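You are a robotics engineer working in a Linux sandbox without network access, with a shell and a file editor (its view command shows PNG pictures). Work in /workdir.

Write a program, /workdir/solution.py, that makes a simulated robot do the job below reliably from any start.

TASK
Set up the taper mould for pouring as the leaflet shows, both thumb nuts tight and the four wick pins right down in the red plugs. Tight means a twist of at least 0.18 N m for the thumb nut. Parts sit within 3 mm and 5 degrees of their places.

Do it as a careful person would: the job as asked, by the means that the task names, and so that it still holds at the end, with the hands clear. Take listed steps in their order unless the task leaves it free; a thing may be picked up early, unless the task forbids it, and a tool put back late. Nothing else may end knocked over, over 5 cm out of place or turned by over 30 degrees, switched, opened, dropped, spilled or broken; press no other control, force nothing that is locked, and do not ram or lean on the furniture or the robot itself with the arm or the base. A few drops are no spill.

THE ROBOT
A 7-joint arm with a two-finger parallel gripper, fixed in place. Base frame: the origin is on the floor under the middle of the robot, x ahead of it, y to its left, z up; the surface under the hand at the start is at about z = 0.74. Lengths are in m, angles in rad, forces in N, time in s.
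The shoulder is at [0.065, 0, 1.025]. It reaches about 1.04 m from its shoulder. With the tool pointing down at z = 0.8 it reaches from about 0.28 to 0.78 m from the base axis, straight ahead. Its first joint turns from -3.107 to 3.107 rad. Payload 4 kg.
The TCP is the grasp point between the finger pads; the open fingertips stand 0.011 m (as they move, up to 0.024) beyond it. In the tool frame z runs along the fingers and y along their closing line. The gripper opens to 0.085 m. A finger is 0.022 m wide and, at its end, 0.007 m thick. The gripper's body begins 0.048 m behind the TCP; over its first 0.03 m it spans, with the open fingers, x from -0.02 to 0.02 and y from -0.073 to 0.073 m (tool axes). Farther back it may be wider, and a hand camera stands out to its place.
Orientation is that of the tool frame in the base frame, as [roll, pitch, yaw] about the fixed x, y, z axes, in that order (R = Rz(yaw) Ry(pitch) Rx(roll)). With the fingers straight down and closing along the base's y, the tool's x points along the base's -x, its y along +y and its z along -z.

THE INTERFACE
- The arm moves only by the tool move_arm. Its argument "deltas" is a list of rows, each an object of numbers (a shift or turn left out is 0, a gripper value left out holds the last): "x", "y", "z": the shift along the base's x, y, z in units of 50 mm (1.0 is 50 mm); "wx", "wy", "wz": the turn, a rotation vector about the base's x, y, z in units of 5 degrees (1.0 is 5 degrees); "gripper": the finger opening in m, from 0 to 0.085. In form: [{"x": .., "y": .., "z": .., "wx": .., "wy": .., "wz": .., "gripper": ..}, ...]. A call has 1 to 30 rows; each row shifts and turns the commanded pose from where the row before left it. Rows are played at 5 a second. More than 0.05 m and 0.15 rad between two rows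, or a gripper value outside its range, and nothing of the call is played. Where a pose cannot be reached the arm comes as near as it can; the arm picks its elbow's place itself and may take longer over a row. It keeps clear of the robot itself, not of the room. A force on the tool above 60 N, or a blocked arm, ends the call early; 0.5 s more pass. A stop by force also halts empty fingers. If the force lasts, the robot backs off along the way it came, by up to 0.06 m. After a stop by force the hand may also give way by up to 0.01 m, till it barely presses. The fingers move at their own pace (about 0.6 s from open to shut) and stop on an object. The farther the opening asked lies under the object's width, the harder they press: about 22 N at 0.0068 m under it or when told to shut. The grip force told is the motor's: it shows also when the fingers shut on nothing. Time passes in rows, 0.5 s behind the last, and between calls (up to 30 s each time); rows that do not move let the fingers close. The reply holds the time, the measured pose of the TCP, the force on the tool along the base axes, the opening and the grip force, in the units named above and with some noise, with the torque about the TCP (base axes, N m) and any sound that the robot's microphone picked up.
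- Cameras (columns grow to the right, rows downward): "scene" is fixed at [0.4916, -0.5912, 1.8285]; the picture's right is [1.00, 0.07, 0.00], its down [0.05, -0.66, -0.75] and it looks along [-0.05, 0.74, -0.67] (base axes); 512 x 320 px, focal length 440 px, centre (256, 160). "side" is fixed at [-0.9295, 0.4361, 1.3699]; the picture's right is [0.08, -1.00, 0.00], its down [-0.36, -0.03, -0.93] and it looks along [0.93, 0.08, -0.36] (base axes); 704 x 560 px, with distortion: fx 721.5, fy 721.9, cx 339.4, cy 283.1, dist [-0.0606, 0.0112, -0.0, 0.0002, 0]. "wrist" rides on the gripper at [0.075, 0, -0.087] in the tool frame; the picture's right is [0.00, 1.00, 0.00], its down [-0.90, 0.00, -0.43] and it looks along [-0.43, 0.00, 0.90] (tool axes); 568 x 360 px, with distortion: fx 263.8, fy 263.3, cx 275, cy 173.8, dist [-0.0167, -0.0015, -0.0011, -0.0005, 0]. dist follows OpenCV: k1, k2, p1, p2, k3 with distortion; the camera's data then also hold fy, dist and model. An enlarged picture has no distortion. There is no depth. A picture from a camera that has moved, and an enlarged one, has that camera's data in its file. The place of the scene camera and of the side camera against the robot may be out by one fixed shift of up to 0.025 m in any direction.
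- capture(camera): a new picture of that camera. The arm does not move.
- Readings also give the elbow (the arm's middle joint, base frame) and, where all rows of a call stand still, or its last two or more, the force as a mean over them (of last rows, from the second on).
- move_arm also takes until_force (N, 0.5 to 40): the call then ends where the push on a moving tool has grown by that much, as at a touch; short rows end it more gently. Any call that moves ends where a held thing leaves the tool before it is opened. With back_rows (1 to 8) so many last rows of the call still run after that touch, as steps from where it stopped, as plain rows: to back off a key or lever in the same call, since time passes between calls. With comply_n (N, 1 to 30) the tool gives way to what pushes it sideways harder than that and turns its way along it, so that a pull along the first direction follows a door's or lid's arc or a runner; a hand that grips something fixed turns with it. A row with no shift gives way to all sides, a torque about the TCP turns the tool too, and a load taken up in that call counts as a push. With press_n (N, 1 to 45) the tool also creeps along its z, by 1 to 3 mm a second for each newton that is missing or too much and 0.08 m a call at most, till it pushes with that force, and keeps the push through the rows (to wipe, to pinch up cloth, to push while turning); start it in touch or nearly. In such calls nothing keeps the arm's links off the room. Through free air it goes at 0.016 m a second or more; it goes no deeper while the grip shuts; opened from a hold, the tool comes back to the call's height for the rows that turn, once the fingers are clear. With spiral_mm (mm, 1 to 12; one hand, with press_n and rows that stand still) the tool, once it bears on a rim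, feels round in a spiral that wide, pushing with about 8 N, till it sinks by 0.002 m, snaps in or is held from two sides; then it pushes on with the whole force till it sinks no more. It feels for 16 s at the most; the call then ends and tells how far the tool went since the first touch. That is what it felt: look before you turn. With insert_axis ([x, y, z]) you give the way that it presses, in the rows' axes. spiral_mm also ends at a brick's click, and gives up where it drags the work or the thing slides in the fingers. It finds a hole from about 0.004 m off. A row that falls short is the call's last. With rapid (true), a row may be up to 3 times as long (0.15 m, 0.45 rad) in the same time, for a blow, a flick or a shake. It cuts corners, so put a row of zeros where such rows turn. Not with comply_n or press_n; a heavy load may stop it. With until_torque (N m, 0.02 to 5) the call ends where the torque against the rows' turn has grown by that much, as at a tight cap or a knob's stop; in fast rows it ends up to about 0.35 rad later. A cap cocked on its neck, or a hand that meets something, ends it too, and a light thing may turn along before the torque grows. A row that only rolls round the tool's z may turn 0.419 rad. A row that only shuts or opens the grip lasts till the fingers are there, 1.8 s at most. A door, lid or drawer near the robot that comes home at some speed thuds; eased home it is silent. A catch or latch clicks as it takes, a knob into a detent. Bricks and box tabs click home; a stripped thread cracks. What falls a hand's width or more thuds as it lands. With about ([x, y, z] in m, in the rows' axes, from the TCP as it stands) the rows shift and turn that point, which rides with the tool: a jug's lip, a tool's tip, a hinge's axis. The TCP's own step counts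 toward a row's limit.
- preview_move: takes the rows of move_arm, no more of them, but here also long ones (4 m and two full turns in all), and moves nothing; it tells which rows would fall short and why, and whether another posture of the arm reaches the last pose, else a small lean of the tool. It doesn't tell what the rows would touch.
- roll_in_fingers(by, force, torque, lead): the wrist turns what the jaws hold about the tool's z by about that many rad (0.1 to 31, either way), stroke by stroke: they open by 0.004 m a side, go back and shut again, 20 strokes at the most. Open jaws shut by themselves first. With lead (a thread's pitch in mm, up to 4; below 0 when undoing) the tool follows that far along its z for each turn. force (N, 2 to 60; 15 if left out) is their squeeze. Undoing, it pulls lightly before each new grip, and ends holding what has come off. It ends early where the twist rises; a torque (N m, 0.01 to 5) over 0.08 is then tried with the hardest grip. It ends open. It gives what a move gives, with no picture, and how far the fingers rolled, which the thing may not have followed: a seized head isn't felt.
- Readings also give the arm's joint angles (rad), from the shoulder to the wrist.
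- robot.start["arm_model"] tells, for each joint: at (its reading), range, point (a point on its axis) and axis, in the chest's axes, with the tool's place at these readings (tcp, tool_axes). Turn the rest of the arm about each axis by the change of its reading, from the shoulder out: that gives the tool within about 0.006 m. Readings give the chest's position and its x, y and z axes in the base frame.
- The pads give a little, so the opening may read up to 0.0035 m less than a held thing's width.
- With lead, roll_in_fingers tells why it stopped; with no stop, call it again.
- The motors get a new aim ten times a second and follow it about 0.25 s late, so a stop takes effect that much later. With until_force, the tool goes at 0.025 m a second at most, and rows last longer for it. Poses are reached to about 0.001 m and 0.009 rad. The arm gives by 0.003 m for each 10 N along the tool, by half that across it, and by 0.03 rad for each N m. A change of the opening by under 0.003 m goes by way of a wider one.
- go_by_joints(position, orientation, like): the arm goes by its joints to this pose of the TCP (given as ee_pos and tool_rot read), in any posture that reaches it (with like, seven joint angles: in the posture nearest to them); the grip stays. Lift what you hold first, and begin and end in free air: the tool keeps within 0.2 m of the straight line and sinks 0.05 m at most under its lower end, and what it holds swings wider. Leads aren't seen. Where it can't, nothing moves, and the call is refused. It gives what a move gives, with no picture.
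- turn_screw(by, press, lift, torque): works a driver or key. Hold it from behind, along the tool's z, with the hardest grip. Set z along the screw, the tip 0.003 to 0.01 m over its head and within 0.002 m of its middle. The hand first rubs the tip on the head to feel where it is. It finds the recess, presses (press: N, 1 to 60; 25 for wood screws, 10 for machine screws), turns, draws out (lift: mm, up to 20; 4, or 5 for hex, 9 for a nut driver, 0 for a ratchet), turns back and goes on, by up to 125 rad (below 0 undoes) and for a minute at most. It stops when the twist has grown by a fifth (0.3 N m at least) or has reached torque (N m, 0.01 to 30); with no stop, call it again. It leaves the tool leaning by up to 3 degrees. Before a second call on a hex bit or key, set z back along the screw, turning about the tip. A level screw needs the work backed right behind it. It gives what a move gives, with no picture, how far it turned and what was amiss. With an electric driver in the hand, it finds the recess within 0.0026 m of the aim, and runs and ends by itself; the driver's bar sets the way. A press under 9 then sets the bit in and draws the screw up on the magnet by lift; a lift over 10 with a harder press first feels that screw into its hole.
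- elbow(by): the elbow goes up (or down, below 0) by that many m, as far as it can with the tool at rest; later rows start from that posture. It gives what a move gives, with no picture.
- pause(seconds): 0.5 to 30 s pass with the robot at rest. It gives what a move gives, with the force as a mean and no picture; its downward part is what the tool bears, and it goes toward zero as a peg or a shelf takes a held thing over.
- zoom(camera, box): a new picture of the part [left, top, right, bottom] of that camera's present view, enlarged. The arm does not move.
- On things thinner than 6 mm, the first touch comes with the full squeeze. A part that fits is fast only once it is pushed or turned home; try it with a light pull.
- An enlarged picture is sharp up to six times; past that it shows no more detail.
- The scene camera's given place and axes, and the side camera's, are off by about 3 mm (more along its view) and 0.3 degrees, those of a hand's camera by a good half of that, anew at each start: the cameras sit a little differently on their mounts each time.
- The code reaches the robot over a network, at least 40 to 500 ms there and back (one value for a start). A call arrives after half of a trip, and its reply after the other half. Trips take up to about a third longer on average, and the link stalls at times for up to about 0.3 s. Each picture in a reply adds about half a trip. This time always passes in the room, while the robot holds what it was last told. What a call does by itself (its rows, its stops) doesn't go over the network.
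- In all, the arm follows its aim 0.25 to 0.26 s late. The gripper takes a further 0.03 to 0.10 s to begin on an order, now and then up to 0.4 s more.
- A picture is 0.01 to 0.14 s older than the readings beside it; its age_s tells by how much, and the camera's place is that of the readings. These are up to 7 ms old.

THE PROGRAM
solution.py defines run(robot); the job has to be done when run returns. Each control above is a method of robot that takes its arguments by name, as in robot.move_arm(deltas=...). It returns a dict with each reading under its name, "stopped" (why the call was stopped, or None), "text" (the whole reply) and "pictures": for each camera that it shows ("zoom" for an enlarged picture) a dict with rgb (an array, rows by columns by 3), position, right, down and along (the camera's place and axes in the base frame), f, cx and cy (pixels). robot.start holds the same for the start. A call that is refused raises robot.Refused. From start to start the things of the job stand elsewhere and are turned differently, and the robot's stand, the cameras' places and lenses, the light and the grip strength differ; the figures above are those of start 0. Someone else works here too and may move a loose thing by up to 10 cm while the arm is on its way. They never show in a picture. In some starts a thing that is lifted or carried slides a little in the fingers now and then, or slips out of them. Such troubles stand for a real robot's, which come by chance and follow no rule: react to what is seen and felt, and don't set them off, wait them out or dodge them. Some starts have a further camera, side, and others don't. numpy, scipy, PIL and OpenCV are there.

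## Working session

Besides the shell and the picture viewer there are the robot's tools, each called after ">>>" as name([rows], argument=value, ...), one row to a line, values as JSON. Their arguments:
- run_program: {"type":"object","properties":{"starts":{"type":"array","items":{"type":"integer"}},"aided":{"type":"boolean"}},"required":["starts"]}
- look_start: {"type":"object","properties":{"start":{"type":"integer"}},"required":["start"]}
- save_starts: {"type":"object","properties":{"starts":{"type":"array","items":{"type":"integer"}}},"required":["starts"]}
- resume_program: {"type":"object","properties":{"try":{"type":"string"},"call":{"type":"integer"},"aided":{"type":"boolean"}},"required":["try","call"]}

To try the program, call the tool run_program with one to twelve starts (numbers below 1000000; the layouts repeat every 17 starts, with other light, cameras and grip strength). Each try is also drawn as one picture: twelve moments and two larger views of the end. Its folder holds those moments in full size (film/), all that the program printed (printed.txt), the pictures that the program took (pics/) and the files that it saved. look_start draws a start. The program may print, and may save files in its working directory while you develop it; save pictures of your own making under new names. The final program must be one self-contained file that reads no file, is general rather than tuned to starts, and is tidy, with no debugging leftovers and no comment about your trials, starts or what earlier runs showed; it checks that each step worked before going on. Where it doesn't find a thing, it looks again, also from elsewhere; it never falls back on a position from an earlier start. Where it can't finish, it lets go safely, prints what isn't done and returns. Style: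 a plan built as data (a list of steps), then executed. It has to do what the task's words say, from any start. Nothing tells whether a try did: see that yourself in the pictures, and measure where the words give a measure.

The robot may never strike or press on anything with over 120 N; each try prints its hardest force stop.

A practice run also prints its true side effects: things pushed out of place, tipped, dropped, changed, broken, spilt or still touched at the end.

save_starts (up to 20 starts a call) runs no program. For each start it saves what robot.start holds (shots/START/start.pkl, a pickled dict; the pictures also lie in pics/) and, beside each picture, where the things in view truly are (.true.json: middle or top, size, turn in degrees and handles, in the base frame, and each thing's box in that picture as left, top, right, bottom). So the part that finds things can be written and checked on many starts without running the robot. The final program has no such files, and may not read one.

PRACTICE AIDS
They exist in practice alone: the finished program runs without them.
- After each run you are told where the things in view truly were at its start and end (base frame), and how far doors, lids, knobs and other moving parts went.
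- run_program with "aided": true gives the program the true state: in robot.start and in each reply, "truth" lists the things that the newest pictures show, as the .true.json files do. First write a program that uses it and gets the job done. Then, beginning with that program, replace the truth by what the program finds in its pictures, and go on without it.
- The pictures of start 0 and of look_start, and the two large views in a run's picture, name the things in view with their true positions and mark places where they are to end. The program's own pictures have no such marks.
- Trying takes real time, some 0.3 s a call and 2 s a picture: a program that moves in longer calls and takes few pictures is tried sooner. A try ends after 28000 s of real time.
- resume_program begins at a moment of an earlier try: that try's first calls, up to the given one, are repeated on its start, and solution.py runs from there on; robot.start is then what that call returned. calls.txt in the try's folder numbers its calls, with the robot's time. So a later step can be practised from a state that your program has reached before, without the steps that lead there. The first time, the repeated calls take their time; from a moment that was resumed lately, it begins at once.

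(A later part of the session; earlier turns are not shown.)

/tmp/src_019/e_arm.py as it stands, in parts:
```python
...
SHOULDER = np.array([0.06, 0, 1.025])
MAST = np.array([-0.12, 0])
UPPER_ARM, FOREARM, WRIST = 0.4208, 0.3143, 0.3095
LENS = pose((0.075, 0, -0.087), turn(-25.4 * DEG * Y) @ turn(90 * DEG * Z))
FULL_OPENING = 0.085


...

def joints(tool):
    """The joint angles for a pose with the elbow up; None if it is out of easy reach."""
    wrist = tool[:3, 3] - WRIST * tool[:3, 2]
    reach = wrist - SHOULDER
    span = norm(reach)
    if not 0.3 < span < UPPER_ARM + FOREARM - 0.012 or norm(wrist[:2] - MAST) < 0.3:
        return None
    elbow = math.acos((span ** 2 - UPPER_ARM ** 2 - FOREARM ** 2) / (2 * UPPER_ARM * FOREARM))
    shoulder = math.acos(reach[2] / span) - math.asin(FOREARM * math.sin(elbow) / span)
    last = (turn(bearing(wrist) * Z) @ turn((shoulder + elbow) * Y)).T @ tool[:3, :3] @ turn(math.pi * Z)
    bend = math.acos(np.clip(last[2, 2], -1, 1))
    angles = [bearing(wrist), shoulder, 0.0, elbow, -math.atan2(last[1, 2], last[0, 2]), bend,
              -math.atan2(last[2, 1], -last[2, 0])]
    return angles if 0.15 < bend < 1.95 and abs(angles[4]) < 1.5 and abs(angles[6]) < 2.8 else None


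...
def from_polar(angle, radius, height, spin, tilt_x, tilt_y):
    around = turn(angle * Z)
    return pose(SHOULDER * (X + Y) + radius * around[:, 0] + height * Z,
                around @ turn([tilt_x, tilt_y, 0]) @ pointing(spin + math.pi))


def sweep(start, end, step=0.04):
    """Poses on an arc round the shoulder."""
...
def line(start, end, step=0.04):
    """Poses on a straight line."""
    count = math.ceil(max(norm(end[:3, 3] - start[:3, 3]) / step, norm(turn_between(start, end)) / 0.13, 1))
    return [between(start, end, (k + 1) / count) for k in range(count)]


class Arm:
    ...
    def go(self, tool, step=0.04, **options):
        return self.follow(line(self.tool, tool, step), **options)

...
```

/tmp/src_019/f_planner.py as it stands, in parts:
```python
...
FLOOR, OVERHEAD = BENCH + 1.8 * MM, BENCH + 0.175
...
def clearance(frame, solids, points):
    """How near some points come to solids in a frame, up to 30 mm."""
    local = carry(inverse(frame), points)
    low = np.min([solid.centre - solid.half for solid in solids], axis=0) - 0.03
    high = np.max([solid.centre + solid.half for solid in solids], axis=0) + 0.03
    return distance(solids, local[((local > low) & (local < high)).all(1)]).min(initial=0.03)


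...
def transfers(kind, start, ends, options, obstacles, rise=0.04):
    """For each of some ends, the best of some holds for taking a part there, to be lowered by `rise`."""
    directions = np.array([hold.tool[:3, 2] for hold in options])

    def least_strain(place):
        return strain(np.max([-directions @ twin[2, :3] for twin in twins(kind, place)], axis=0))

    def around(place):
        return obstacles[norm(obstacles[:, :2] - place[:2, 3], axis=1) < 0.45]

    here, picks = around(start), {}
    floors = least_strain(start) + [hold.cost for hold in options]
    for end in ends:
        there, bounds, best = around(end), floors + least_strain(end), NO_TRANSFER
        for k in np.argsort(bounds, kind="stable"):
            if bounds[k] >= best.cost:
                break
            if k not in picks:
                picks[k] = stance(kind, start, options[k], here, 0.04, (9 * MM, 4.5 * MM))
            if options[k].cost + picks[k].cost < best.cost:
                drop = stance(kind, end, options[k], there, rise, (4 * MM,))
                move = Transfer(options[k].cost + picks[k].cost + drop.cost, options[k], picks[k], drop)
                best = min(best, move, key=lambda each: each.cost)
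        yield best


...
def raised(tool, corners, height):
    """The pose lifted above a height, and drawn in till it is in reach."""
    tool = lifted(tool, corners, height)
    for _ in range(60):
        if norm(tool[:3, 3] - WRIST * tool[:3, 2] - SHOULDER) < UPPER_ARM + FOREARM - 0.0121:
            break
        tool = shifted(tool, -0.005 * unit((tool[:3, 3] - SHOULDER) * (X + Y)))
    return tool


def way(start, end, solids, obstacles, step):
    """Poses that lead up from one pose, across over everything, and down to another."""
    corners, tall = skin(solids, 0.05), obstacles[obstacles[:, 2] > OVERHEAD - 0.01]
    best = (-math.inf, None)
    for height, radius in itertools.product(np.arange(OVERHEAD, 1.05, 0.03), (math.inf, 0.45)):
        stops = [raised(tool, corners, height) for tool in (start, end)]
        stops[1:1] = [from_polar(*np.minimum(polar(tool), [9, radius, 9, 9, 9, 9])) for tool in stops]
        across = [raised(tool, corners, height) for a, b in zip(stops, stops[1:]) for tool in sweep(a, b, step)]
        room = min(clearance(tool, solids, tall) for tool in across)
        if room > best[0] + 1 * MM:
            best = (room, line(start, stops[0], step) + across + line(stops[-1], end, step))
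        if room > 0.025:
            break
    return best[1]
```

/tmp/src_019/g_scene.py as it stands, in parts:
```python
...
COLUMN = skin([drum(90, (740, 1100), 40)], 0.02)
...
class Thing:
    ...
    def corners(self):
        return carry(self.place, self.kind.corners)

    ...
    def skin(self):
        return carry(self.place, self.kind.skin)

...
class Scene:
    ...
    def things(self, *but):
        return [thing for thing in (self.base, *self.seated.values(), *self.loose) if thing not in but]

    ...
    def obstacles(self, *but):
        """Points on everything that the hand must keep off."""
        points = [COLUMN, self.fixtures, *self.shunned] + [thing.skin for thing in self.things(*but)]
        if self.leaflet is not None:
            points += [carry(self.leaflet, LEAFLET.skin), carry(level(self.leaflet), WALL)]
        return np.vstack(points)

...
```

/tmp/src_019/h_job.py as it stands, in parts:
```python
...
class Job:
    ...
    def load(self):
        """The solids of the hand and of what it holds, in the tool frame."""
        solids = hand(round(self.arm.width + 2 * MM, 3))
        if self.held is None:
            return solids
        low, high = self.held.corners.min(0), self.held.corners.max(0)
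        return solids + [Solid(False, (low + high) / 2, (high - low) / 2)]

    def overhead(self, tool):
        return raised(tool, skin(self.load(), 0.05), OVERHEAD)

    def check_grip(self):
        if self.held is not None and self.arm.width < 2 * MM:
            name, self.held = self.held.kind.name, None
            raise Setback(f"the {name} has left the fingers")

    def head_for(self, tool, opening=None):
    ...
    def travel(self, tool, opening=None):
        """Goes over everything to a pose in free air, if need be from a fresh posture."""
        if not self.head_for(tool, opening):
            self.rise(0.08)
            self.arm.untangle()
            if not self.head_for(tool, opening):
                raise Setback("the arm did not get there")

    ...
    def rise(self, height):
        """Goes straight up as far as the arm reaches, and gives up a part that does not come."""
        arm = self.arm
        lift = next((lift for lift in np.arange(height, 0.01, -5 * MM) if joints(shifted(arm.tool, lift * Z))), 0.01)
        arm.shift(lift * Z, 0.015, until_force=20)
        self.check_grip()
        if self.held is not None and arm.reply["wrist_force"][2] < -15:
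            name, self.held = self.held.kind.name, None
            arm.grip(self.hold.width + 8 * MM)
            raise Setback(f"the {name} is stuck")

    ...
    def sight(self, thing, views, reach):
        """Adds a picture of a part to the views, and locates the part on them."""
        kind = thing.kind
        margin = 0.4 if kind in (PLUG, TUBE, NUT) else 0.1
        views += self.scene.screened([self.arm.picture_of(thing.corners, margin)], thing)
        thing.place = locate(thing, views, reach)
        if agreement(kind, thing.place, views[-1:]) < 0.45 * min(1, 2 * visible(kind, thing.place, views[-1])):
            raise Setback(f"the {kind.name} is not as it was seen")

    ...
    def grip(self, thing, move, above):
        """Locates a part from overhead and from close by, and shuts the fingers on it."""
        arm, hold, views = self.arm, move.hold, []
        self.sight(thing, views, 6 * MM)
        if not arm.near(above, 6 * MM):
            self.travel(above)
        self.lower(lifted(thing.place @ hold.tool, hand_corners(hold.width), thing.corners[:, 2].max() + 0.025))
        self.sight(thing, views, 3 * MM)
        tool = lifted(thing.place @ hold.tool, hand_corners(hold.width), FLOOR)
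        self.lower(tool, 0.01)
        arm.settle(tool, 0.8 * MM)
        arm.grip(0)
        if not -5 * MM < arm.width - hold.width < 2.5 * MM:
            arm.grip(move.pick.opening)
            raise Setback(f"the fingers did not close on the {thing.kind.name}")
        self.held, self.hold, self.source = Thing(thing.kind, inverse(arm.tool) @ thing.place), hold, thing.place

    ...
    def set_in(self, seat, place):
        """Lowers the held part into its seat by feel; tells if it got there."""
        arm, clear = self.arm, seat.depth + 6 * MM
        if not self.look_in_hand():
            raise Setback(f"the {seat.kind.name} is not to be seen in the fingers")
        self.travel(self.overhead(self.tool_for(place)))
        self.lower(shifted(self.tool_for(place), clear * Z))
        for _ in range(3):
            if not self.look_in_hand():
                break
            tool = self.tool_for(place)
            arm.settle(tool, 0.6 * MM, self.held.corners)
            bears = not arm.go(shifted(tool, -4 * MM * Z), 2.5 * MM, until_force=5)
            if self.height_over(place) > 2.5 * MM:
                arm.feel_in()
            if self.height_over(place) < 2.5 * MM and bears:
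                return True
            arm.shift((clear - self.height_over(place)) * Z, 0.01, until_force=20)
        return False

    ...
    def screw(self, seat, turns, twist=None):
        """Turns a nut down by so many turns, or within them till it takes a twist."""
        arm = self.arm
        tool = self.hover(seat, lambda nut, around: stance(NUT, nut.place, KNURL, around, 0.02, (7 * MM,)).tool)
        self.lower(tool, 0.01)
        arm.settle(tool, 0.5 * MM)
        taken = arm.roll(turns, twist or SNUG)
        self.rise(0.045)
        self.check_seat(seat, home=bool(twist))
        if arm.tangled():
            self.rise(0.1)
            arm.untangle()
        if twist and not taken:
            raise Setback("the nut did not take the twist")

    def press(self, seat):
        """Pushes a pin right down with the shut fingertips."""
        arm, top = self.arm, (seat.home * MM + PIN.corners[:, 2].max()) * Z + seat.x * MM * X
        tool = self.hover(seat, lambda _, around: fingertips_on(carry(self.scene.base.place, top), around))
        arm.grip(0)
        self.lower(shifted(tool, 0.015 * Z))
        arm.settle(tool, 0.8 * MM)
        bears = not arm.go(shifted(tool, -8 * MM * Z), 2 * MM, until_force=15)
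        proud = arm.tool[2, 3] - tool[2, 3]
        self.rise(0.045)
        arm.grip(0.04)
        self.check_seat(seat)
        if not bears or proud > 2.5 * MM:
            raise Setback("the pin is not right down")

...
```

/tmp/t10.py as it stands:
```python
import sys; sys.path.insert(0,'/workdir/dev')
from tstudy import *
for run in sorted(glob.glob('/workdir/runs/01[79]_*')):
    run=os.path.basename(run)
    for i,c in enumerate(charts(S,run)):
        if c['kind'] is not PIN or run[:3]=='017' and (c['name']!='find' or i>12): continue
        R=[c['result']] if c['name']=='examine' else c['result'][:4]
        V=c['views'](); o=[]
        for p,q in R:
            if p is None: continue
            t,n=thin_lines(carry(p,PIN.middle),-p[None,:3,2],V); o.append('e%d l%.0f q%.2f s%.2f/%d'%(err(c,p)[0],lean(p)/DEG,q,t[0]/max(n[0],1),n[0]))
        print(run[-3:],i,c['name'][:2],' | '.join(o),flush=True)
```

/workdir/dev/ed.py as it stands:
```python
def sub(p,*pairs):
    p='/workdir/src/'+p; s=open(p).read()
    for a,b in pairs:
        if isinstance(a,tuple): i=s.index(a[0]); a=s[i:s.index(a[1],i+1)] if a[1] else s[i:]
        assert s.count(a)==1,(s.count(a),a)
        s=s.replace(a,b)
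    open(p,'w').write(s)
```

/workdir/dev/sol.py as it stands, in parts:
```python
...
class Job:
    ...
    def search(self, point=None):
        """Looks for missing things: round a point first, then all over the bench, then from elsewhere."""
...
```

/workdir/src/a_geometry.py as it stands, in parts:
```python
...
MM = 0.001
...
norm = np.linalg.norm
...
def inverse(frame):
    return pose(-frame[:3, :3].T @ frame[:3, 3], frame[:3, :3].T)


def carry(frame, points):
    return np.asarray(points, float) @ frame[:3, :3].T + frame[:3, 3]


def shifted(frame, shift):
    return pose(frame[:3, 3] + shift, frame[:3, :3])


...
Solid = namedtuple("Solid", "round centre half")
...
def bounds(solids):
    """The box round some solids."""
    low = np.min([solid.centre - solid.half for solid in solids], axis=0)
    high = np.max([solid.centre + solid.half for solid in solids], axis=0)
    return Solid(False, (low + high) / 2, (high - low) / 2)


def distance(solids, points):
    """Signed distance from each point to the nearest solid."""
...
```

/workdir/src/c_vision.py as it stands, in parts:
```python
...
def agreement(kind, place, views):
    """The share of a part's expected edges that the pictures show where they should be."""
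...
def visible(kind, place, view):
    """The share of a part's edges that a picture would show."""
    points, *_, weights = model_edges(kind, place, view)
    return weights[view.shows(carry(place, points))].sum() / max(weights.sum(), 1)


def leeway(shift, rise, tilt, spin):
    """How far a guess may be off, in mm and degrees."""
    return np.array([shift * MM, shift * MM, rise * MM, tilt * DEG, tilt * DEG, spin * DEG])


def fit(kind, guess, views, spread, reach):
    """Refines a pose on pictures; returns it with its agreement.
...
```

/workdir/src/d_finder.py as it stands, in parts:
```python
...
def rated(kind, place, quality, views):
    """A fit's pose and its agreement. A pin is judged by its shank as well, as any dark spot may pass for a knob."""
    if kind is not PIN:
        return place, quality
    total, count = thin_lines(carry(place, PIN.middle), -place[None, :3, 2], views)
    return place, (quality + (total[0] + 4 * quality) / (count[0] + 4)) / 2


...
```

```bash
cd /workdir && ls; ls runs 2>/dev/null | tail -20; cat dev/tstudy.py dev/util.py dev/stat.py
```

```text
dev
pics
runs
shots
solution.py
src
start0
017_start111
017_start113
017_start114
017_start115
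017_start116
017_start117
017_start118
018_start0
019_start120
019_start121
019_start122
019_start123
019_start124
019_start125
019_start126
019_start127
019_start128
019_start129
019_start131
019_start134
import sys,re,time; sys.path.insert(0,'/workdir/dev')
from util import *
S=load_src(); from sol import *
def cases(runs):
    for run in runs:
        C=charts(S,run); last=None
        for i,c in enumerate(C):
            if c['name']=='find': last=c; continue
            g=[(p,q) for p,q in last['result'] if norm(carry(p,c['kind'].middle)[:2]-c['centre'])<1.5e-3] if last and last['kind'] is c['kind'] else []
            if g: yield run,i,c,g[0][0],g[0][1]
def err(c,p):
    k=c['kind']; mid=carry(p,(k.skin.max(0)+k.skin.min(0))/2)
    T=[t for t in c['truth'] if t['name']==N[k.name]]
    if not T: return 999,0
    t=min(T,key=lambda t:norm(t['centre']-mid)); return round(norm(t['centre']-mid)*1e3),t.get('tilt')
if __name__=='__main__':
    for run,i,c,g,q0 in cases(['017_start'+s for s in sys.argv[1].split(',')]):
        V=c['views'](); k=c['kind']; t=time.time()
        p,q=fit(k,g,V,LOOSE,9*MM)
        print(run[-3:],'c%d'%i,k.name,'guess q%.2f l%.0f'%(q0,lean(g)/DEG),err(c,g),(carry(g,k.middle)*1e3).round(),'| old q%.2f'%c['result'][1],err(c,c['result'][0]) if c['result'][0] is not None else None,'| direct q%.2f l%.0f'%(q,lean(p)/DEG),err(c,p),np.array([visible(k,p,v) for v in V]),flush=True)
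import sys, glob, pickle, json, importlib, os
import numpy as np, cv2
np.set_printoptions(precision=2,suppress=True,sign=' ',floatmode='fixed',linewidth=170)
def load_src():
    src=''.join(open(f).read() for f in sorted(glob.glob('/workdir/src/*.py')))
    if open('/workdir/dev/sol.py').read()!=src:
        t='/workdir/dev/sol.%d'%os.getpid(); open(t,'w').write(src); os.replace(t,'/workdir/dev/sol.py')
    sys.path.insert(0,'/workdir/dev')
    import sol
    return sol
def pic(path):
    c=json.load(open(path[:-4]+'.json')); c['rgb']=cv2.imread(path)[...,::-1].copy(); return c
def draw(S,kind,place,view,im=None,col=(0,255,0),scale=1,reach=3):
    if im is None: im=cv2.resize(np.clip(view.rgb[...,::-1],0,255).astype('u1'),None,fx=scale,fy=scale,interpolation=cv2.INTER_CUBIC)
    P=S.model_edges(kind,place,view)[0]; W=S.carry(place,P); W=W[view.shows(W)]
    for u in view.project(W): cv2.circle(im,tuple(int(round(k)) for k in ((u+.5)*scale-.5)*16),16,(255,0,255),-1,cv2.LINE_AA,4)
    m=S.match_edges(kind,place,view,reach)
    for u in m.pixels: cv2.circle(im,tuple(int(round(k)) for k in ((u+.5)*scale-.5)*16),16,col,-1,cv2.LINE_AA,4)
    return im
def grid(ims,cols):
    H=max(i.shape[0] for i in ims); W=max(i.shape[1] for i in ims); rows=(len(ims)+cols-1)//cols
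    M=np.zeros((rows*H,cols*W,3),np.uint8)
    for k,i in enumerate(ims): M[k//cols*H:k//cols*H+i.shape[0],k%cols*W:k%cols*W+i.shape[1]]=i
    return M
def logs():
    out={}
    for f in sorted(glob.glob('/workdir/runs/01[23]_start*/log.pkl')):
        out[int(f.split('start')[1].split('/')[0])]=pickle.load(open(f,'rb'))
    return out
def fits(S,run):
    K={k.name:k for k in S.SIGNS}; out=[]; P=zooms(run)
    for k,g,p,s,r,vs in pickle.load(open(f'/workdir/runs/{run}/fits.pkl','rb')):
        def mk(vs=vs):
            V=[]
            for n,c,sc in vs:
                v=S.View(pic(P[n])); v.camera=c; v.screens=[(a,[S.Solid(*x) for x in b]) for a,b in sc]; V.append(v)
            return V
        out.append((K[k],g,p,s,r,mk))
    return out

def zooms(run):
    files=sorted(glob.glob(f'/workdir/runs/{run}/pics/*_zoom.png'),key=lambda f:int(os.path.basename(f).split('_')[0]))
    calls=[int(l.split()[0]) for l in open(f'/workdir/runs/{run}/calls.txt') if l.strip().endswith('zoom')]
    return dict(zip(calls[len(calls)-len(files):],files))

def rview(S,path,w=0.087,mount=None):
    v=S.View(pic(path)); v=v.behind([(v.camera@S.inverse(S.LENS),S.hand(w))])
    if mount is not None: v.camera=v.camera@mount
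    return v
def truth(layout):
    out={}
    for d in glob.glob('/workdir/shots/*'):
        if int(os.path.basename(d))%17==layout:
            for f in glob.glob(d+'/pics/*.true.json'):
                T=json.load(open(f))
                for t in (T if isinstance(T,list) else T.get('things',T)): out[(t['name'],tuple(np.round(t['centre'],2)))]=t
            break
    return list(out.values())
N={'base':'mould base','plug':'tip plug','tube':'mould tube','head':'pouring head','guide':'pin guide','pin':'wick pin','nut':'thumb nut','leaflet':'x'}

def charts(S,run):
    K={k.name:k for k in S.SIGNS}; P=zooms(run); out=[]
    for name,kind,a,k,centre,radius,bench,vs,r,tr in pickle.load(open(f'/workdir/runs/{run}/charts.pkl','rb')):
        def mk(vs=vs):
            V=[]
            for n,c,sc in vs:
                v=S.View(pic(P[n])); v.camera=c; v.screens=[(x,[S.Solid(*y) for y in b]) for x,b in sc]; V.append(v)
            return V
        out.append(dict(name=name,kind=K[kind],args=a,kw=k,centre=centre,radius=radius,bench=bench,views=mk,result=r,truth=tr))
    return out
import sys,re,glob,numpy as np,collections
np.set_printoptions(precision=1,suppress=True,sign=' ',floatmode='fixed',linewidth=200)
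G=collections.defaultdict(list)
for f in [f for a in sys.argv[1:] for f in glob.glob(f'/workdir/runs/{a}*/trace.txt')]:
    ctx='';k=0
    for l in open(f):
        if l.startswith('>'): ctx=l.split()[1]; k=0
        m=re.match(r'\s+fit (\w+) pics .*q([\d.]+) d \[(.*?)\] rot \[(.*?)\] foot(\S+) err (\[.*?\])?',l)
        if m:
            k+=1
            e=[float(x) for x in m[6][1:-1].split()] if m[6] else [np.nan]*3
            G[(ctx,m[1],k if ctx=='take' else 0)].append([float(m[2]),*map(float,m[3].split()),*map(float,m[4].split()),*e])
for key in sorted(G):
    if key[2] in(1,2): continue
    A=np.array(G[key]); print('%-12s %-5s %d n%3d q min %.2f med %.2f'%(*key,len(A),A[:,0].min(),np.median(A[:,0])),'d',A[:,1:4].mean(0),A[:,1:4].std(0),'rot',A[:,4:7].mean(0),A[:,4:7].std(0),'err',np.nanmedian(A[:,7:],0),np.nanmedian(abs(A[:,7:]-np.nanmedian(A[:,7:],0)),0)*1.5)
```

```bash
cd /workdir && timeout 550 python3 /tmp/t10.py > /tmp/t10.out 2>&1; wc -l /tmp/t10.out; cat /tmp/t10.out | cut -c1-150
```

```text
77 /tmp/t10.out
103 7 fi e4 l1 q0.85 s0.66/54 | e3 l1 q0.82 s0.64/53 | e4 l1 q0.81 s0.70/72 | e4 l1 q0.72 s0.43/60
103 10 fi e6 l82 q0.92 s0.87/72 | e2 l89 q0.89 s0.87/92 | e180 l128 q0.46 s0.15/48 | e193 l0 q0.41 s0.01/31
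104 7 fi e4 l1 q0.76 s0.48/72 | e4 l1 q0.68 s0.52/72 | e5 l1 q0.68 s0.42/55 | e3 l1 q0.49 s0.37/75
104 11 fi e3 l85 q0.81 s0.55/40 | e2 l89 q0.80 s0.09/95 | e29 l132 q0.48 s0.27/26 | e66 l130 q0.46 s0.10/69
105 7 fi e4 l1 q0.93 s0.48/72 | e3 l1 q0.86 s0.42/72 | e3 l1 q0.85 s0.60/72 | e3 l1 q0.73 s0.41/72
105 8 fi e1 l88 q0.88 s0.83/87 | e12 l100 q0.81 s0.48/54 | e13 l77 q0.62 s0.80/84 | e221 l42 q0.62 s0.35/12
105 12 fi e87 l123 q0.78 s0.17/33 | e115 l0 q0.45 s0.00/46 | e82 l111 q0.34 s0.28/61 | e155 l123 q0.33 s0.13/28
106 7 fi e3 l1 q0.86 s0.61/66 | e3 l1 q0.83 s0.60/52 | e3 l1 q0.82 s0.73/48 | e3 l1 q0.71 s0.57/64
106 8 fi e18 l108 q0.82 s0.59/76 | e122 l100 q0.35 s0.28/72 | e104 l0 q0.35 s0.01/54 | e72 l0 q0.33 s0.02/76
106 10 fi e5 l85 q0.97 s0.92/83 | e5 l85 q0.96 s0.91/76 | e115 l1 q0.49 s0.03/42 | e72 l1 q0.42 s0.03/58
107 10 fi e4 l1 q0.82 s0.40/72 | e4 l1 q0.68 s0.46/69 | e5 l1 q0.65 s0.53/57 | e4 l1 q0.55 s0.58/72
111 7 fi e4 l1 q0.88 s0.63/48 | e3 l1 q0.86 s0.56/56 | e2 l1 q0.83 s0.65/72 | e3 l1 q0.82 s0.61/52
111 10 fi e5 l85 q0.91 s0.97/96 | e114 l116 q0.70 s0.25/26 | e99 l120 q0.68 s0.28/24 | e119 l19 q0.58 s0.06/24
113 7 fi e3 l1 q0.88 s0.67/48 | e3 l1 q0.83 s0.58/72 | e4 l1 q0.80 s0.62/66 | e3 l1 q0.78 s0.57/54
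113 10 fi e3 l86 q0.94 s0.82/98 | e73 l0 q0.46 s0.02/48 | e35 l0 q0.46 s0.00/42 | e34 l1 q0.43 s0.07/48
114 7 fi e4 l1 q0.85 s0.44/72 | e4 l1 q0.85 s0.65/67 | e4 l1 q0.72 s0.63/60 | e4 l1 q0.62 s0.39/68
114 11 fi e2 l86 q0.97 s0.76/31 | e2 l87 q0.94 s0.72/95 | e92 l111 q0.68 s0.00/28 | e71 l1 q0.47 s0.10/48
115 7 fi e4 l1 q0.88 s0.71/72 | e3 l1 q0.87 s0.62/68 | e4 l1 q0.83 s0.68/56 | e4 l1 q0.72 s0.50/60
115 8 fi e13 l75 q1.00 s1.00/8 | e3 l85 q0.98 s1.00/84 | e54 l123 q0.53 s0.17/32 | e80 l114 q0.46 s0.14/34
115 11 fi e1 l90 q0.98 s1.00/54 | e12 l100 q0.84 s0.98/72 | e76 l0 q0.56 s0.66/40 | e138 l120 q0.36 s0.17/16
116 7 fi e3 l1 q0.89 s0.64/48 | e3 l1 q0.79 s0.39/66 | e4 l1 q0.77 s0.62/68 | e2 l1 q0.76 s0.54/72
117 9 fi e4 l1 q0.92 s0.43/72 | e3 l1 q0.87 s0.53/72 | e3 l1 q0.81 s0.63/69 | e3 l1 q0.72 s0.38/64
118 7 fi e4 l1 q0.82 s0.37/72 | e3 l1 q0.69 s0.59/60 | e2 l1 q0.64 s0.58/68 | e3 l1 q0.64 s0.44/72
118 11 fi e3 l1 q0.65 s0.44/68 | e502 l73 q0.47 s0.35/57 | e507 l90 q0.42 s0.35/57 | e230 l0 q0.39 s0.15/6
120 7 fi e2 l1 q0.76 s0.53/56 | e4 l1 q0.76 s0.50/64 | e3 l0 q0.73 s0.58/72 | e2 l1 q0.71 s0.63/54
121 7 fi e2 l1 q0.93 s0.41/72 | e2 l1 q0.81 s0.46/72 | e3 l1 q0.71 s0.51/54 | e3 l1 q0.70 s0.44/74
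121 14 fi e1 l107 q0.95 s0.79/72 | e55 l132 q0.51 s0.14/46 | e32 l0 q0.43 s0.00/52 | e28 l0 q0.41 s0.11/48
121 15 ex e0 l106 q0.93 s0.86/48
122 8 fi e2 l1 q0.68 s0.40/72 | e2 l1 q0.65 s0.38/72 | e3 l0 q0.64 s0.19/72 | e3 l1 q0.62 s0.32/68
122 9 ex e7 l6 q0.58 s0.28/48
122 10 ex e2 l1 q0.60 s0.57/48
122 11 ex e558 l125 q0.42 s0.17/35
122 12 ex e512 l116 q0.47 s0.19/37
122 13 ex e420 l123 q0.45 s0.09/28
122 14 ex e346 l108 q0.22 s0.00/13
122 15 fi e3 l1 q0.74 s0.18/72 | e3 l1 q0.63 s0.49/66 | e12 l3 q0.52 s0.44/58 | e11 l3 q0.50 s0.26/72
122 16 ex e2 l2 q0.53 s0.40/48
122 17 ex e1 l2 q0.65 s0.53/48
122 18 ex e2 l1 q0.75 s0.60/41
123 7 fi e3 l1 q0.81 s0.61/66 | e3 l1 q0.73 s0.61/55 | e3 l1 q0.71 s0.60/48 | e3 l1 q0.70 s0.50/63
124 10 fi e2 l1 q0.95 s0.42/72 | e3 l1 q0.78 s0.47/69 | e2 l1 q0.78 s0.41/72 | e2 l1 q0.72 s0.50/60
124 15 fi e82 l125 q0.45 s0.04/48 | e43 l82 q0.41 s0.10/62 | e263 l0 q0.41 s0.05/17 | e44 l80 q0.37 s0.40/54
124 16 ex e80 l8 q0.59 s0.00/0
124 17 ex e43 l84 q0.38 s0.08/21
124 18 ex e37 l83 q0.52 s0.09/21
124 19 fi e304 l94 q0.47 s0.07/20 | e53 l16 q0.39 s0.34/56 | e124 l1 q0.38 s0.05/42 | e60 l6 q0.37 s0.20/72
124 20 ex e355 l89 q0.35 s0.08/47
124 21 ex e33 l87 q0.51 s0.27/23
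124 22 ex e69 l4 q0.50 s0.00/0
124 23 fi e305 l102 q0.50 s0.06/19 | e619 l0 q0.47 s0.02/24 | e497 l35 q0.46 s0.51/13 | e36 l41 q0.44 s0.36/52
124 24 ex e357 l89 q0.29 s0.13/47
124 25 ex e349 l31 q0.30 s0.06/16
124 26 ex e92 l28 q0.54 s0.00/9
125 7 fi e3 l1 q0.89 s0.69/48 | e2 l1 q0.83 s0.54/70 | e3 l1 q0.76 s0.59/64 | e2 l1 q0.68 s0.48/56
125 8 fi e71 l0 q0.37 s0.02/70 | e76 l0 q0.36 s0.04/70 | e36 l0 q0.36 s0.13/89 | e72 l1 q0.34 s0.01/72
125 9 ex e65 l20 q0.47 s0.06/37
125 10 ex e3 l74 q0.74 s0.53/35
125 11 fi e6 l1 q0.55 s0.03/62 | e71 l0 q0.39 s0.01/69 | e87 l27 q0.36 s0.18/66 | e78 l122 q0.35 s0.09/45
125 12 ex e2 l3 q0.78 s0.78/6
126 7 fi e2 l1 q0.91 s0.70/72 | e3 l1 q0.84 s0.71/48 | e3 l1 q0.81 s0.62/58 | e3 l0 q0.77 s0.74/51
127 11 fi e3 l1 q0.60 s0.19/72 | e3 l2 q0.52 s0.26/72 | e2 l1 q0.49 s0.32/72 | e3 l1 q0.48 s0.36/62
127 12 ex e5 l3 q0.76 s0.37/48
127 13 ex e2 l1 q0.66 s0.47/48
127 14 ex e2 l1 q0.71 s0.52/48
127 15 ex e2 l1 q0.64 s0.52/48
127 18 fi e28 l120 q0.70 s0.39/68 | e7 l74 q0.54 s0.35/69 | e1 l1 q0.52 s0.06/48 | e71 l110 q0.46 s0.00/42
127 19 ex e2 l88 q0.73 s0.67/45
127 20 ex e2 l78 q0.21 s0.31/41
127 21 ex e4 l2 q0.66 s0.00/2
127 22 fi e28 l121 q0.71 s0.38/70 | e22 l20 q0.61 s0.18/33 | e71 l0 q0.51 s0.11/50 | e78 l98 q0.40 s0.11/55
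127 23 ex e2 l88 q0.63 s0.66/44
127 24 ex e2 l1 q0.68 s0.50/2
127 25 ex e99 l100 q0.68 s0.01/29
128 7 fi e3 l1 q0.84 s0.71/48 | e2 l1 q0.83 s0.65/54 | e3 l1 q0.81 s0.78/50 | e2 l0 q0.80 s0.55/72
129 9 fi e3 l1 q0.87 s0.63/58 | e3 l1 q0.87 s0.71/48 | e3 l1 q0.83 s0.62/52 | e3 l1 q0.69 s0.52/72
131 7 fi e2 l1 q0.90 s0.50/72 | e2 l1 q0.84 s0.57/64 | e3 l1 q0.77 s0.56/60 | e3 l1 q0.68 s0.43/70
134 8 fi e3 l1 q0.90 s0.35/72 | e2 l1 q0.86 s0.67/72 | e3 l1 q0.77 s0.69/68 | e4 l1 q0.67 s0.40/66
```

```bash
cd /workdir && grep -h -A12 "^> press" runs/019_start12[2368]/trace.txt | grep -E "until_force': 15" | cut -c1-170 | head -30; grep -h -B1 -A22 "^> press" runs/019_start128/trace.txt | head -40 | cut -c1-200
```

```text
   #604 t2121 move[14] {'until_force': 15} p [ 405.3   21.1  921.5] F [-0.8  0.4  0.0] w0.0 j3 -0.0 j7 -0.1 stopped in row 14: the force on the tool changed by as much as
   #634 t2183 move[13] {'until_force': 15} p [ 449.5   28.6  921.3] F [ 0.8  0.3  0.9] w0.1 j3 -0.0 j7 -0.1 stopped in row 13: the force on the tool changed by as much as
   #665 t2245 move[13] {'until_force': 15} p [ 358.9   14.7  921.4] F [ 0.0 -0.3  0.7] w0.1 j3 -0.0 j7 -0.1 stopped in row 12: the force on the tool changed by as much as
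   #699 t2311 move[13] {'until_force': 15} p [ 494.9   34.9  921.2] F [ 0.0  0.5  0.8] w0.0 j3 -0.0 j7 -0.1 stopped in row 13: the force on the tool changed by as much as
   #578 t1735 move[13] {'until_force': 15} p [ 389.9  359.0  921.3] F [ 0.0 -0.2  0.5] w0.0 j3 -0.2 j7 -0.1 stopped in row 13: the force on the tool changed by as much as
   #613 t1791 move[12] {'until_force': 15} p [ 422.7  390.9  921.2] F [-3.3 -1.6 13.6] w0.0 j3 -0.2 j7 -0.1 
   #634 t1843 move[13] {'until_force': 15} p [ 423.9  392.1  921.1] F [-3.0 -3.0 13.8] w0.0 j3 -0.3 j7 -0.2 
   #655 t1896 move[13] {'until_force': 15} p [ 423.4  391.0  921.1] F [-2.0 -0.8 13.0] w0.2 j3 -0.4 j7 -0.2 
   #676 t1949 move[13] {'until_force': 15} p [ 423.7  391.3  921.4] F [-0.7  0.4  0.2] w0.3 j3 -0.5 j7 -0.3 stopped in row 13: the force on the tool changed by as much as
   #712 t2007 move[13] {'until_force': 15} p [ 358.7  326.7  921.3] F [-1.4  0.1  1.0] w0.0 j3 -0.5 j7 -0.3 stopped in row 13: the force on the tool changed by as much as
   #744 t2062 move[13] {'until_force': 15} p [ 456.6  425.0  921.1] F [-2.3 -3.1 12.0] w0.0 j3 -0.3 j7 -0.2 
   #766 t2119 move[13] {'until_force': 15} p [ 456.7  423.6  921.1] F [-2.1 -3.4 13.8] w0.1 j3 -0.5 j7 -0.3 
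   #788 t2177 move[13] {'until_force': 15} p [ 456.1  423.0  921.1] F [-3.1 -2.5 14.0] w0.2 j3 -0.6 j7 -0.3 
   #810 t2235 move[13] {'until_force': 15} p [ 456.6  423.4  921.1] F [-1.3 -3.2 12.2] w0.2 j3 -0.7 j7 -0.4 
   #832 t2292 move[13] {'until_force': 15} p [ 457.4  424.2  921.0] F [-4.0 -2.2 14.2] w0.2 j3 -0.8 j7 -0.4 
   #854 t2350 move[13] {'until_force': 15} p [ 456.3  423.5  921.3] F [-2.6 -3.8 11.9] w0.0 j3 -0.9 j7 -0.5 
   #875 t2406 move[12] {'until_force': 15} p [ 457.2  424.2  921.1] F [-1.9 -2.8 12.7] w0.6 j3 -0.9 j7 -0.5 
   #896 t2462 move[13] {'until_force': 15} p [ 457.2  423.3  921.2] F [ 0.5 -2.5 13.8] w0.0 j3 -1.0 j7 -0.5 
   #918 t2520 move[13] {'until_force': 15} p [ 456.9  423.5  921.1] F [-1.8 -2.2 12.1] w0.0 j3 -0.9 j7 -0.5 
   #940 t2578 move[13] {'until_force': 15} p [ 456.3  423.9  921.1] F [-1.8 -1.1 12.2] w0.0 j3 -1.0 j7 -0.5 
   #994 t2731 move[13] {'until_force': 15} p [ 456.6  422.9  921.0] F [-1.9 -3.2 11.3] w0.0 j3 -1.0 j7 -0.5 
   #1015 t2787 move[13] {'until_force': 15} p [ 456.7  424.3  921.2] F [-1.4 -2.5 13.0] w0.2 j3 -1.0 j7 -0.5 
   #490 t1363 move[13] {'until_force': 15} p [ 503.7  401.0  921.2] F [-3.0 -1.7 13.7] w0.1 j3 -0.1 j7 0.0 
   #509 t1399 move[13] {'until_force': 15} p [ 502.6  401.4  921.3] F [-4.1 -4.1 12.6] w0.0 j3 -0.2 j7 -0.0 
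   #528 t1436 move[12] {'until_force': 15} p [ 505.4  400.8  921.3] F [-2.5 -3.3 12.3] w0.0 j3 -0.2 j7 -0.1 
   #545 t1471 move[13] {'until_force': 15} p [ 503.4  401.8  921.2] F [-1.2 -1.8 11.2] w0.1 j3 -0.3 j7 -0.1 
   #561 t1505 move[13] {'until_force': 15} p [ 504.4  402.7  921.2] F [-1.8 -2.2 11.2] w0.0 j3 -0.3 j7 -0.1 
   #578 t1540 move[13] {'until_force': 15} p [ 504.2  402.0  921.4] F [-1.1 -1.9 12.0] w0.1 j3 -0.4 j7 -0.1 
   #595 t1575 move[13] {'until_force': 15} p [ 504.3  401.2  921.3] F [-2.2 -2.1 12.5] w0.0 j3 -0.4 j7 -0.1 
   #611 t1608 move[13] {'until_force': 15} p [ 503.2  400.6  920.9] F [-0.5 -2.0 12.4] w0.2 j3 -0.5 j7 -0.2 
     fit pin pics [590] q0.96 d [-0.2  1.3  1.3] rot [-1.2  0.2 -0.0] foot27.8 err [ 0.2 -0.7  0.1] i153
> press ('pin', -23)
   #591 t1682 move[11]  p [ 356.5  312.3  950.9] F [ 0.0  0.1  0.2] w39.8 j3 -0.0 j7 -0.0 
> check_mould
     fit head pics [592] q0.77 d [-0.9  0.1 -0.0] rot [ 0.0  0.0  0.0] foot110.0 err [-0.4 -0.0 -1.0] i154
   #593 t1684 move[6]  p [ 356.2  311.2  951.0] F [ 0.5 -0.2 -0.4] w39.8 j3 -0.0 j7 -0.0 
   #594 t1686 move[2]  p [ 356.2  311.2  951.0] F [ 0.0 -0.2  0.7] w0.0 j3 -0.0 j7 -0.0 
   #595 t1688 move[2] {'until_force': 6} p [ 356.9  310.6  935.2] F [ 0.6 -0.8 -1.0] w0.0 j3 -0.0 j7 -0.0 
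   #596 t1691 move[13] {'until_force': 15} p [ 357.1  311.6  921.3] F [ 0.2 -0.4  0.6] w0.0 j3 -0.0 j7 -0.0 stopped in row 13: the force on the tool changed by as much as was asked; the commanded pose
   #597 t1694 move[5] {'until_force': 20} p [ 357.9  311.8  965.5] F [ 0.5  0.4  0.3] w0.0 j3 -0.1 j7 -0.0 
   #598 t1695 move[2]  p [ 357.8  311.8  965.4] F [ 0.1 -0.3  0.4] w40.1 j3 -0.1 j7 -0.0 
> check_seat ('pin', -23)
     fit pin pics [599] q0.77 d [-1.0  1.1  0.6] rot [ 0.3  0.4 -0.0] foot27.1 err [-0.8  0.5 -0.5] i155
     fit pin pics [599] q0.77 d [-0.6  1.5 -2.1] rot [ 0.1  1.1 -0.0] foot28.4 err [-1.1  0.7  0.8] i156
     fit pin pics [599] q0.54 d [-0.9  1.0  2.8] rot [ 1.1  0.4  0.0] foot37.3 err [-0.6  1.2  9.7] i157
   truth [('base', 379, 314, 817, 0), ('plug', 402, 316, 764, 0), ('plug', 310, 305, 764, 0), ('plug', 356, 311, 764, 0), ('plug', 447, 323, 764, 0), ('tube', 356, 311, 811, 0), ('tube', 447, 323, 811
> place ('pin', 23)
> fetch ('pin', 23)
> take ('pin', [680.0, 180.0, 866.0], 1) cost 0.0 tilt 1/0 open 31
   #600 t1700 move[15]  p [ 679.4  180.4  934.5] F [-0.2  0.3  0.6] w30.7 j3 0.2 j7 -0.2 
     fit pin pics [602] q0.94 d [-1.3  1.4  2.3] rot [ 0.1 -0.5  0.0] foot6.9 err [-0.2  0.5 -0.8] i158
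     fit pin pics [602] q0.95 d [-0.2  0.0  0.0] rot [ 0.0 -0.0 -0.0] foot6.5 err [-1.8  0.4 -1.1] i159
   #603 t1702 move[2] {'until_force': 6} p [ 678.0  181.9  924.8] F [ 0.0  0.0  0.6] w30.7 j3 0.2 j7 -0.3 
     fit pin pics [602, 604] q0.91 d [ 0.5  0.1  0.4] rot [ 0.0 -0.3  0.0] foot6.9 err [-1.0  0.5 -0.7] i160
--
     fit pin pics [622] q0.92 d [-0.1  1.8  1.3] rot [-1.3  0.3 -0.0] foot27.9 err [-0.0  0.1  0.2] i166
> press ('pin', 23)
   #623 t1742 move[11]  p [ 404.0  316.4  951.3] F [ 0.2  0.2 -0.8] w39.5 j3 -0.0 j7 0.0 
> check_mould
     fit head pics [624] q0.70 d [-1.6  0.3 -0.0] rot [ 0.0  0.0  0.0] foot110.0 err [-1.1  0.1 -1.0] i167
   #625 t1745 move[6]  p [ 402.9  316.7  950.5] F [ 0.5  0.4  0.5] w39.5 j3 -0.0 j7 0.0 
   #626 t1746 move[2]  p [ 402.5  316.0  949.8] F [-0.6 -0.5 -0.8] w0.0 j3 -0.0 j7 0.0 
   #627 t1748 move[2] {'until_force': 6} p [ 402.2  316.8  936.1] F [ 0.2 -0.6  0.2] w0.0 j3 -0.0 j7 0.0 
   #628 t1751 move[13] {'until_force': 15} p [ 401.6  315.8  921.5] F [-0.5 -0.2  1.1] w0.0 j3 -0.0 j7 0.0 stopped in row 12: the force on the tool changed by as much as was asked; the commanded pose 
   #629 t1754 move[5] {'until_force': 20} p [ 400.6  316.6  966.1] F [-0.4 -0.6  0.3] w0.0 j3 -0.0 j7 0.0 
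   #630 t1755 move[2]  p [ 400.6  316.5  966.0] F [ 1.2  0.0  0.1] w40.0 j3 -0.0 j7 0.0 
> check_seat ('pin', 23)
     fit pin pics [631] q0.81 d [-0.7  1.6  0.7] rot [ 0.2  0.5  0.0] foot27.2 err [-0.9  1.4 -0.5] i168
     fit pin pics [631] q0.81 d [-0.4  2.0 -2.3] rot [-0.3  1.0  0.0] foot28.2 err [-1.1  1.3  0.6] i169
     fit pin pics [631] q0.50 d [-1.3  0.9  2.3] rot [ 0.0 -0.6  0.0] foot36.8 err [-0.4  0.5  9.1] i170
```

```bash
cd /workdir/dev && cat > /tmp/e1.py <<'EOF'
import sys; sys.path.insert(0,'/workdir/dev')
from ed import sub
sub('d_finder.py',
("    return place, (quality + (total[0] + 4 * quality) / (count[0] + 4)) / 2",
 "    return place, quality + min(0.15, 0.6 * (total[0] - 0.3 * count[0]) / (count[0] + 8))"))
sub('e_arm.py',
("""def joints(tool):
    \"\"\"The joint angles for a pose with the elbow up; None if it is out of easy reach.\"\"\"
    wrist = tool[:3, 3] - WRIST * tool[:3, 2]
    reach = wrist - SHOULDER
    span = norm(reach)
    if not 0.3 < span < UPPER_ARM + FOREARM - 0.012 or norm(wrist[:2] - MAST) < 0.3:
""","""def in_reach(tool):
    return norm(tool[:3, 3] - WRIST * tool[:3, 2] - SHOULDER) < UPPER_ARM + FOREARM - 0.012


def joints(tool):
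    \"\"\"The joint angles for a pose with the elbow up; None if it is out of easy reach.\"\"\"
    wrist = tool[:3, 3] - WRIST * tool[:3, 2]
    reach = wrist - SHOULDER
    span = norm(reach)
    if not in_reach(tool) or span < 0.3 or norm(wrist[:2] - MAST) < 0.3:
"""))
sub('f_planner.py',
("""    local = carry(inverse(frame), points)
    low = np.min([solid.centre - solid.half for solid in solids], axis=0) - 0.03
    high = np.max([solid.centre + solid.half for solid in solids], axis=0) + 0.03
    return distance(solids, local[((local > low) & (local < high)).all(1)]).min(initial=0.03)
""","""    local, box = carry(inverse(frame), points), bounds(solids)
    return distance(solids, local[(np.abs(local - box.centre) < box.half + 0.03).all(1)]).min(initial=0.03)
"""),
("there, bounds, best = around(end)","there, least, best = around(end)"),
("np.argsort(bounds, kind","np.argsort(least, kind"),
("if bounds[k] >= best.cost","if least[k] >= best.cost"),
("        if norm(tool[:3, 3] - WRIST * tool[:3, 2] - SHOULDER) < UPPER_ARM + FOREARM - 0.0121:\n","        if in_reach(tool):\n"),
(("    for height, radius in itertools.product(np.arange(OVERHEAD","    return best[1]"),
"""    for height, radius, tilt in itertools.product(np.arange(OVERHEAD, 1.05, 0.03), (math.inf, 0.45), (1, 0)):
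        stops = [raised(tool, corners, height) for tool in (start, end)]
        stops[1:1] = [from_polar(angle, min(out, radius), up, spin, tilt * x, tilt * y)
                      for angle, out, up, spin, x, y in map(polar, stops)]
        across = [raised(tool, corners, height) for a, b in zip(stops, stops[1:]) for tool in sweep(a, b, step)]
        room = min(0.025, *(clearance(tool, solids, tall) for tool in across))
        ease = room - min(0.015, 2 * MM * sum(joints(tool) is None for tool in across))
        if ease > best[0] + 1 * MM:
            best = (ease, line(start, stops[0], step) + across + line(stops[-1], end, step))
        if ease > 0.02:
            break
"""))
sub('g_scene.py',
("""        \"\"\"Points on everything that the hand must keep off.\"\"\"
        points = [COLUMN, self.fixtures, *self.shunned] + [thing.skin for thing in self.things(*but)]
""","""        \"\"\"Points on everything that the hand must keep off. On its way to a thing, these bar grips that failed.\"\"\"
        points = [COLUMN, self.fixtures, *(self.shunned if but else []), *(thing.skin for thing in self.things(*but))]
"""))
sub('h_job.py',
("""        if self.held is None:
            return solids
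        low, high = self.held.corners.min(0), self.held.corners.max(0)
        return solids + [Solid(False, (low + high) / 2, (high - low) / 2)]

    def overhead(self, tool):
        return raised(tool, skin(self.load(), 0.05), OVERHEAD)
""","""        if self.held is None:
            return solids
        return solids + [bounds([Solid(False, corner, 0) for corner in self.held.corners])]

    def overhead(self, tool):
        return raised(tool, skin(self.load(), 0.05), OVERHEAD)

    def untangle(self):
        \"\"\"Goes high up, and takes a fresh posture there.\"\"\"
        self.rise(0.08)
        self.arm.go(raised(self.arm.tool, [(0, 0, 0)], OVERHEAD + 0.2))
        self.arm.untangle()
"""),
("self.arm.width < 2 * MM:","self.arm.width < SHUT:"),
("""            self.rise(0.08)
            self.arm.untangle()
            if not""","""            self.untangle()
            if not"""),
("if joints(shifted(arm.tool, lift * Z))), 0.01)","if in_reach(shifted(arm.tool, lift * Z))), 0)"),
("np.arange(height, 0.01, -5 * MM)","np.arange(height, 0, -5 * MM)"),
("""        if agreement(kind, thing.place, views[-1:]) < 0.45 * min(1, 2 * visible(kind, thing.place, views[-1])):
""","""        _, quality = fit(kind, thing.place, views[-1:], leeway(1.5, 1, 1, 1), 2 * MM)
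        if quality < 0.45 * min(1, 2 * visible(kind, thing.place, views[-1])):
"""),
("if not -5 * MM < arm.width - hold.width < 2.5 * MM:","if not max(SHUT, hold.width - 5 * MM) < arm.width < hold.width + 2.5 * MM:"),
("arm.go(shifted(tool, -4 * MM * Z), 2.5 * MM, until_force=5)","arm.go(shifted(tool, -7 * MM * Z), 2.5 * MM, until_force=5)"),
("""            self.rise(0.1)
            arm.untangle()
""","""            self.untangle()
"""),
("arm.go(shifted(tool, -8 * MM * Z), 2 * MM, until_force=15)","arm.go(shifted(tool, -15 * MM * Z), 2 * MM, until_force=14)"),
)
sub('e_arm.py',("FULL_OPENING = 0.085\n","FULL_OPENING, SHUT = 0.085, 1.2 * MM\n"))
EOF
python3 /tmp/e1.py; cd ..; dev/build.sh; grep -h -E "left the|leaves|PRACTICE|^> take" runs/019_start1*/trace.txt | grep -B1 -E "left|leaves|PRACTICE" | cut -c1-190 | grep -v "^--" | grep -v "^!!" | head -70
```

```text
unused local half_x in border
unused local half_y in border
unused local z in border
unused local height in silhouette
unused local angle in silhouette
unused local upright in model_edges
unused local free in model_edges
unused local place in misfits
unused local light in lambda
unused local light in lambda
unused local light in lambda
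unused local light in lambda
unused local light in lambda
unused local warm in lambda
unused local yellow in lambda
unused local light in lambda
unused local height in resting
unused local about in resting
unused local degrees in resting
unused local at in resting
unused local usual in __init__
unused local wide in fixtures
unused local reach in find
unused local angle in untangle
unused local height in untangle
unused local count in twins
unused local target in viewpoints
unused local obstacles in viewpoints
unused local corners in way
unused local height in way
unused local radius in way
unused local tilt in way
unused local but in things
unused local kind in middles
unused local reach in screened
unused local goal in strays
unused local over_base in strays
unused local obstacles in views_of_mould
2094 solution.py
> take ('nut', [527.0, -140.0, 747.0], 0) cost 0.3 tilt 0/0 open 44
** PRACTICE DROP nut [583.9 -51.6 942.5]
> take ('tube', [420.0, 449.0, 784.0], 0) cost 0.0 tilt 0/0 open 44
   #211 t548 move[19]  p [  558.6   280.6  1005.2] F [ 0.1 -1.9 -1.0] w0.0 j3 -1.0 j7 -0.1 stopped in row 15: the held thing left the tool; the commanded pose is now the measured one heard: 
> take ('pin', [553.0, -164.0, 867.0], 1) cost 0.1 tilt 1/0 open 31
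** PRACTICE DROP pin [ 564.1 -140.9 1051.7]
> take ('tube', [335.0, 565.0, 782.0], 0) cost 0.0 tilt 0/0 open 44
   #187 t388 move[5] {'until_force': 20} p [ 334.6  565.4  881.2] F [ 0.3  0.7  0.8] w0.0 j3 -0.8 j7 -0.4 stopped in row 1: the held thing left the tool; the commanded pose is now the measur
> take ('nut', [449.0, 260.0, 747.0], 0) cost 0.0 tilt 0/0 open 44
** PRACTICE DROP nut [ 423.6  271.7  942.6]
> take ('plug', [479.0, 347.0, 746.0], 1) cost 1.3 tilt 1/0 open 47
   #92 t258 move[17]  p [ 483.9  298.7  945.2] F [-0.3 -0.7  0.1] w0.1 j3 -0.7 j7 -0.5 stopped in row 10: the held thing left the tool; the commanded pose is now the measured one heard: thud
> take ('tube', [343.0, 403.0, 782.0], 0) cost 0.0 tilt 0/0 open 44
** PRACTICE DROP tube [  375.3   355.8  1005.0]
> take ('pin', [552.0, -157.0, 867.0], 1) cost 0.0 tilt 1/0 open 31
   #625 t1840 move[20]  p [  566.5   141.8  1052.4] F [-1.2  2.2 -0.2] w0.1 j3 -0.1 j7 -0.0 stopped in row 17: the held thing left the tool; the commanded pose is now the measured one heard:
> take ('pin', [558.0, -260.0, 867.0], 1) cost 0.0 tilt 1/0 open 31
** PRACTICE DROP pin [ 439.7 -108.3 1050.1]
> take ('plug', [130.0, 381.0, 746.0], 1) cost 1.3 tilt 1/0 open 47
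** PRACTICE DROP plug [ 128.1  380.2  845.3]
> take ('tube', [285.0, 461.0, 783.0], 1) cost 0.1 tilt 1/0 open 44
   #256 t528 move[5] {'until_force': 20} p [ 284.0  462.4  871.2] F [ 0.4 -0.4 -0.1] w0.0 j3 -0.2 j7 -0.3 stopped in row 4: the held thing left the tool; the commanded pose is now the measur
> take ('pin', [546.0, -163.0, 867.0], 3) cost 0.1 tilt 3/0 open 31
** PRACTICE DROP pin [ 550.1 -130.0 1052.0]
> take ('pin', [612.0, 250.0, 869.0], 0) cost 0.1 tilt 0/0 open 31
** PRACTICE DROP pin [  447.6   321.3  1050.1]
> take ('tube', [624.0, 6.0, 782.0], 1) cost 0.0 tilt 1/0 open 44
** PRACTICE DROP tube [ 579.8  -59.7 1003.9]
> take ('plug', [370.0, 306.0, 746.0], 1) cost 2.3 tilt 1/0 open 47
** PRACTICE DROP plug [ 454.9  241.0  945.4]
> take ('tube', [549.0, 185.0, 752.0], 90) cost 0.4 tilt 0/0 open 44
   #277 t670 move[5] {'until_force': 20} p [ 581.2  188.7  822.5] F [ 0.1  0.6 -0.4] w0.0 j3 -0.2 j7 -0.4 stopped in row 1: the held thing left the tool; the commanded pose is now the measur
> take ('tube', [479.0, 229.0, 784.0], 0) cost 0.0 tilt 0/0 open 44
   #349 t849 move[14]  p [  486.3    86.6  1003.7] F [-0.4  0.6 -0.5] w0.0 j3 0.0 j7 -0.1 stopped in row 13: the held thing left the tool; the commanded pose is now the measured one heard: t
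> take ('guide', [641.0, -213.0, 754.0], 2) cost 0.8 tilt 2/0 open 38
** PRACTICE DROP guide [509.1 -64.9 939.9]
> take ('guide', [508.0, -65.0, 743.0], 1) cost 1.2 tilt 1/0 open 38
   #581 t1418 move[13]  p [495.9 -55.2 943.3] F [-0.8 -1.0 -0.5] w0.0 j3 -0.5 j7 -0.1 stopped in row 9: the held thing left the tool; the commanded pose is now the measured one heard: thud
```

```bash
cd /workdir && python3 - <<'EOF'
import glob,re,collections,numpy as np
W=collections.defaultdict(list)
for f in sorted(glob.glob('runs/019*/trace.txt')):
    L=open(f).read().split('\n'); cur=None
    for i,l in enumerate(L):
        if l.startswith('> take'): cur=l.split("'")[1]
        if cur and "until_force': 20" in l:
            W[cur].append(float(re.search(r' w([\d.]+)',l)[1])); cur=None
for k,v in W.items(): print(k,np.percentile(v,[0,5,50,95,100]))
EOF
```

```text
plug [28.5  28.6  28.8  29.03 46.1 ]
tube [ 0.   24.96 25.6  43.38 43.7 ]
head [35.9  39.51 48.   54.27 65.6 ]
guide [19.6  19.67 20.   25.93 38.6 ]
nut [23.8  23.83 25.4  26.07 26.1 ]
pin [12.2   12.5   12.8   13.045 31.   ]
```

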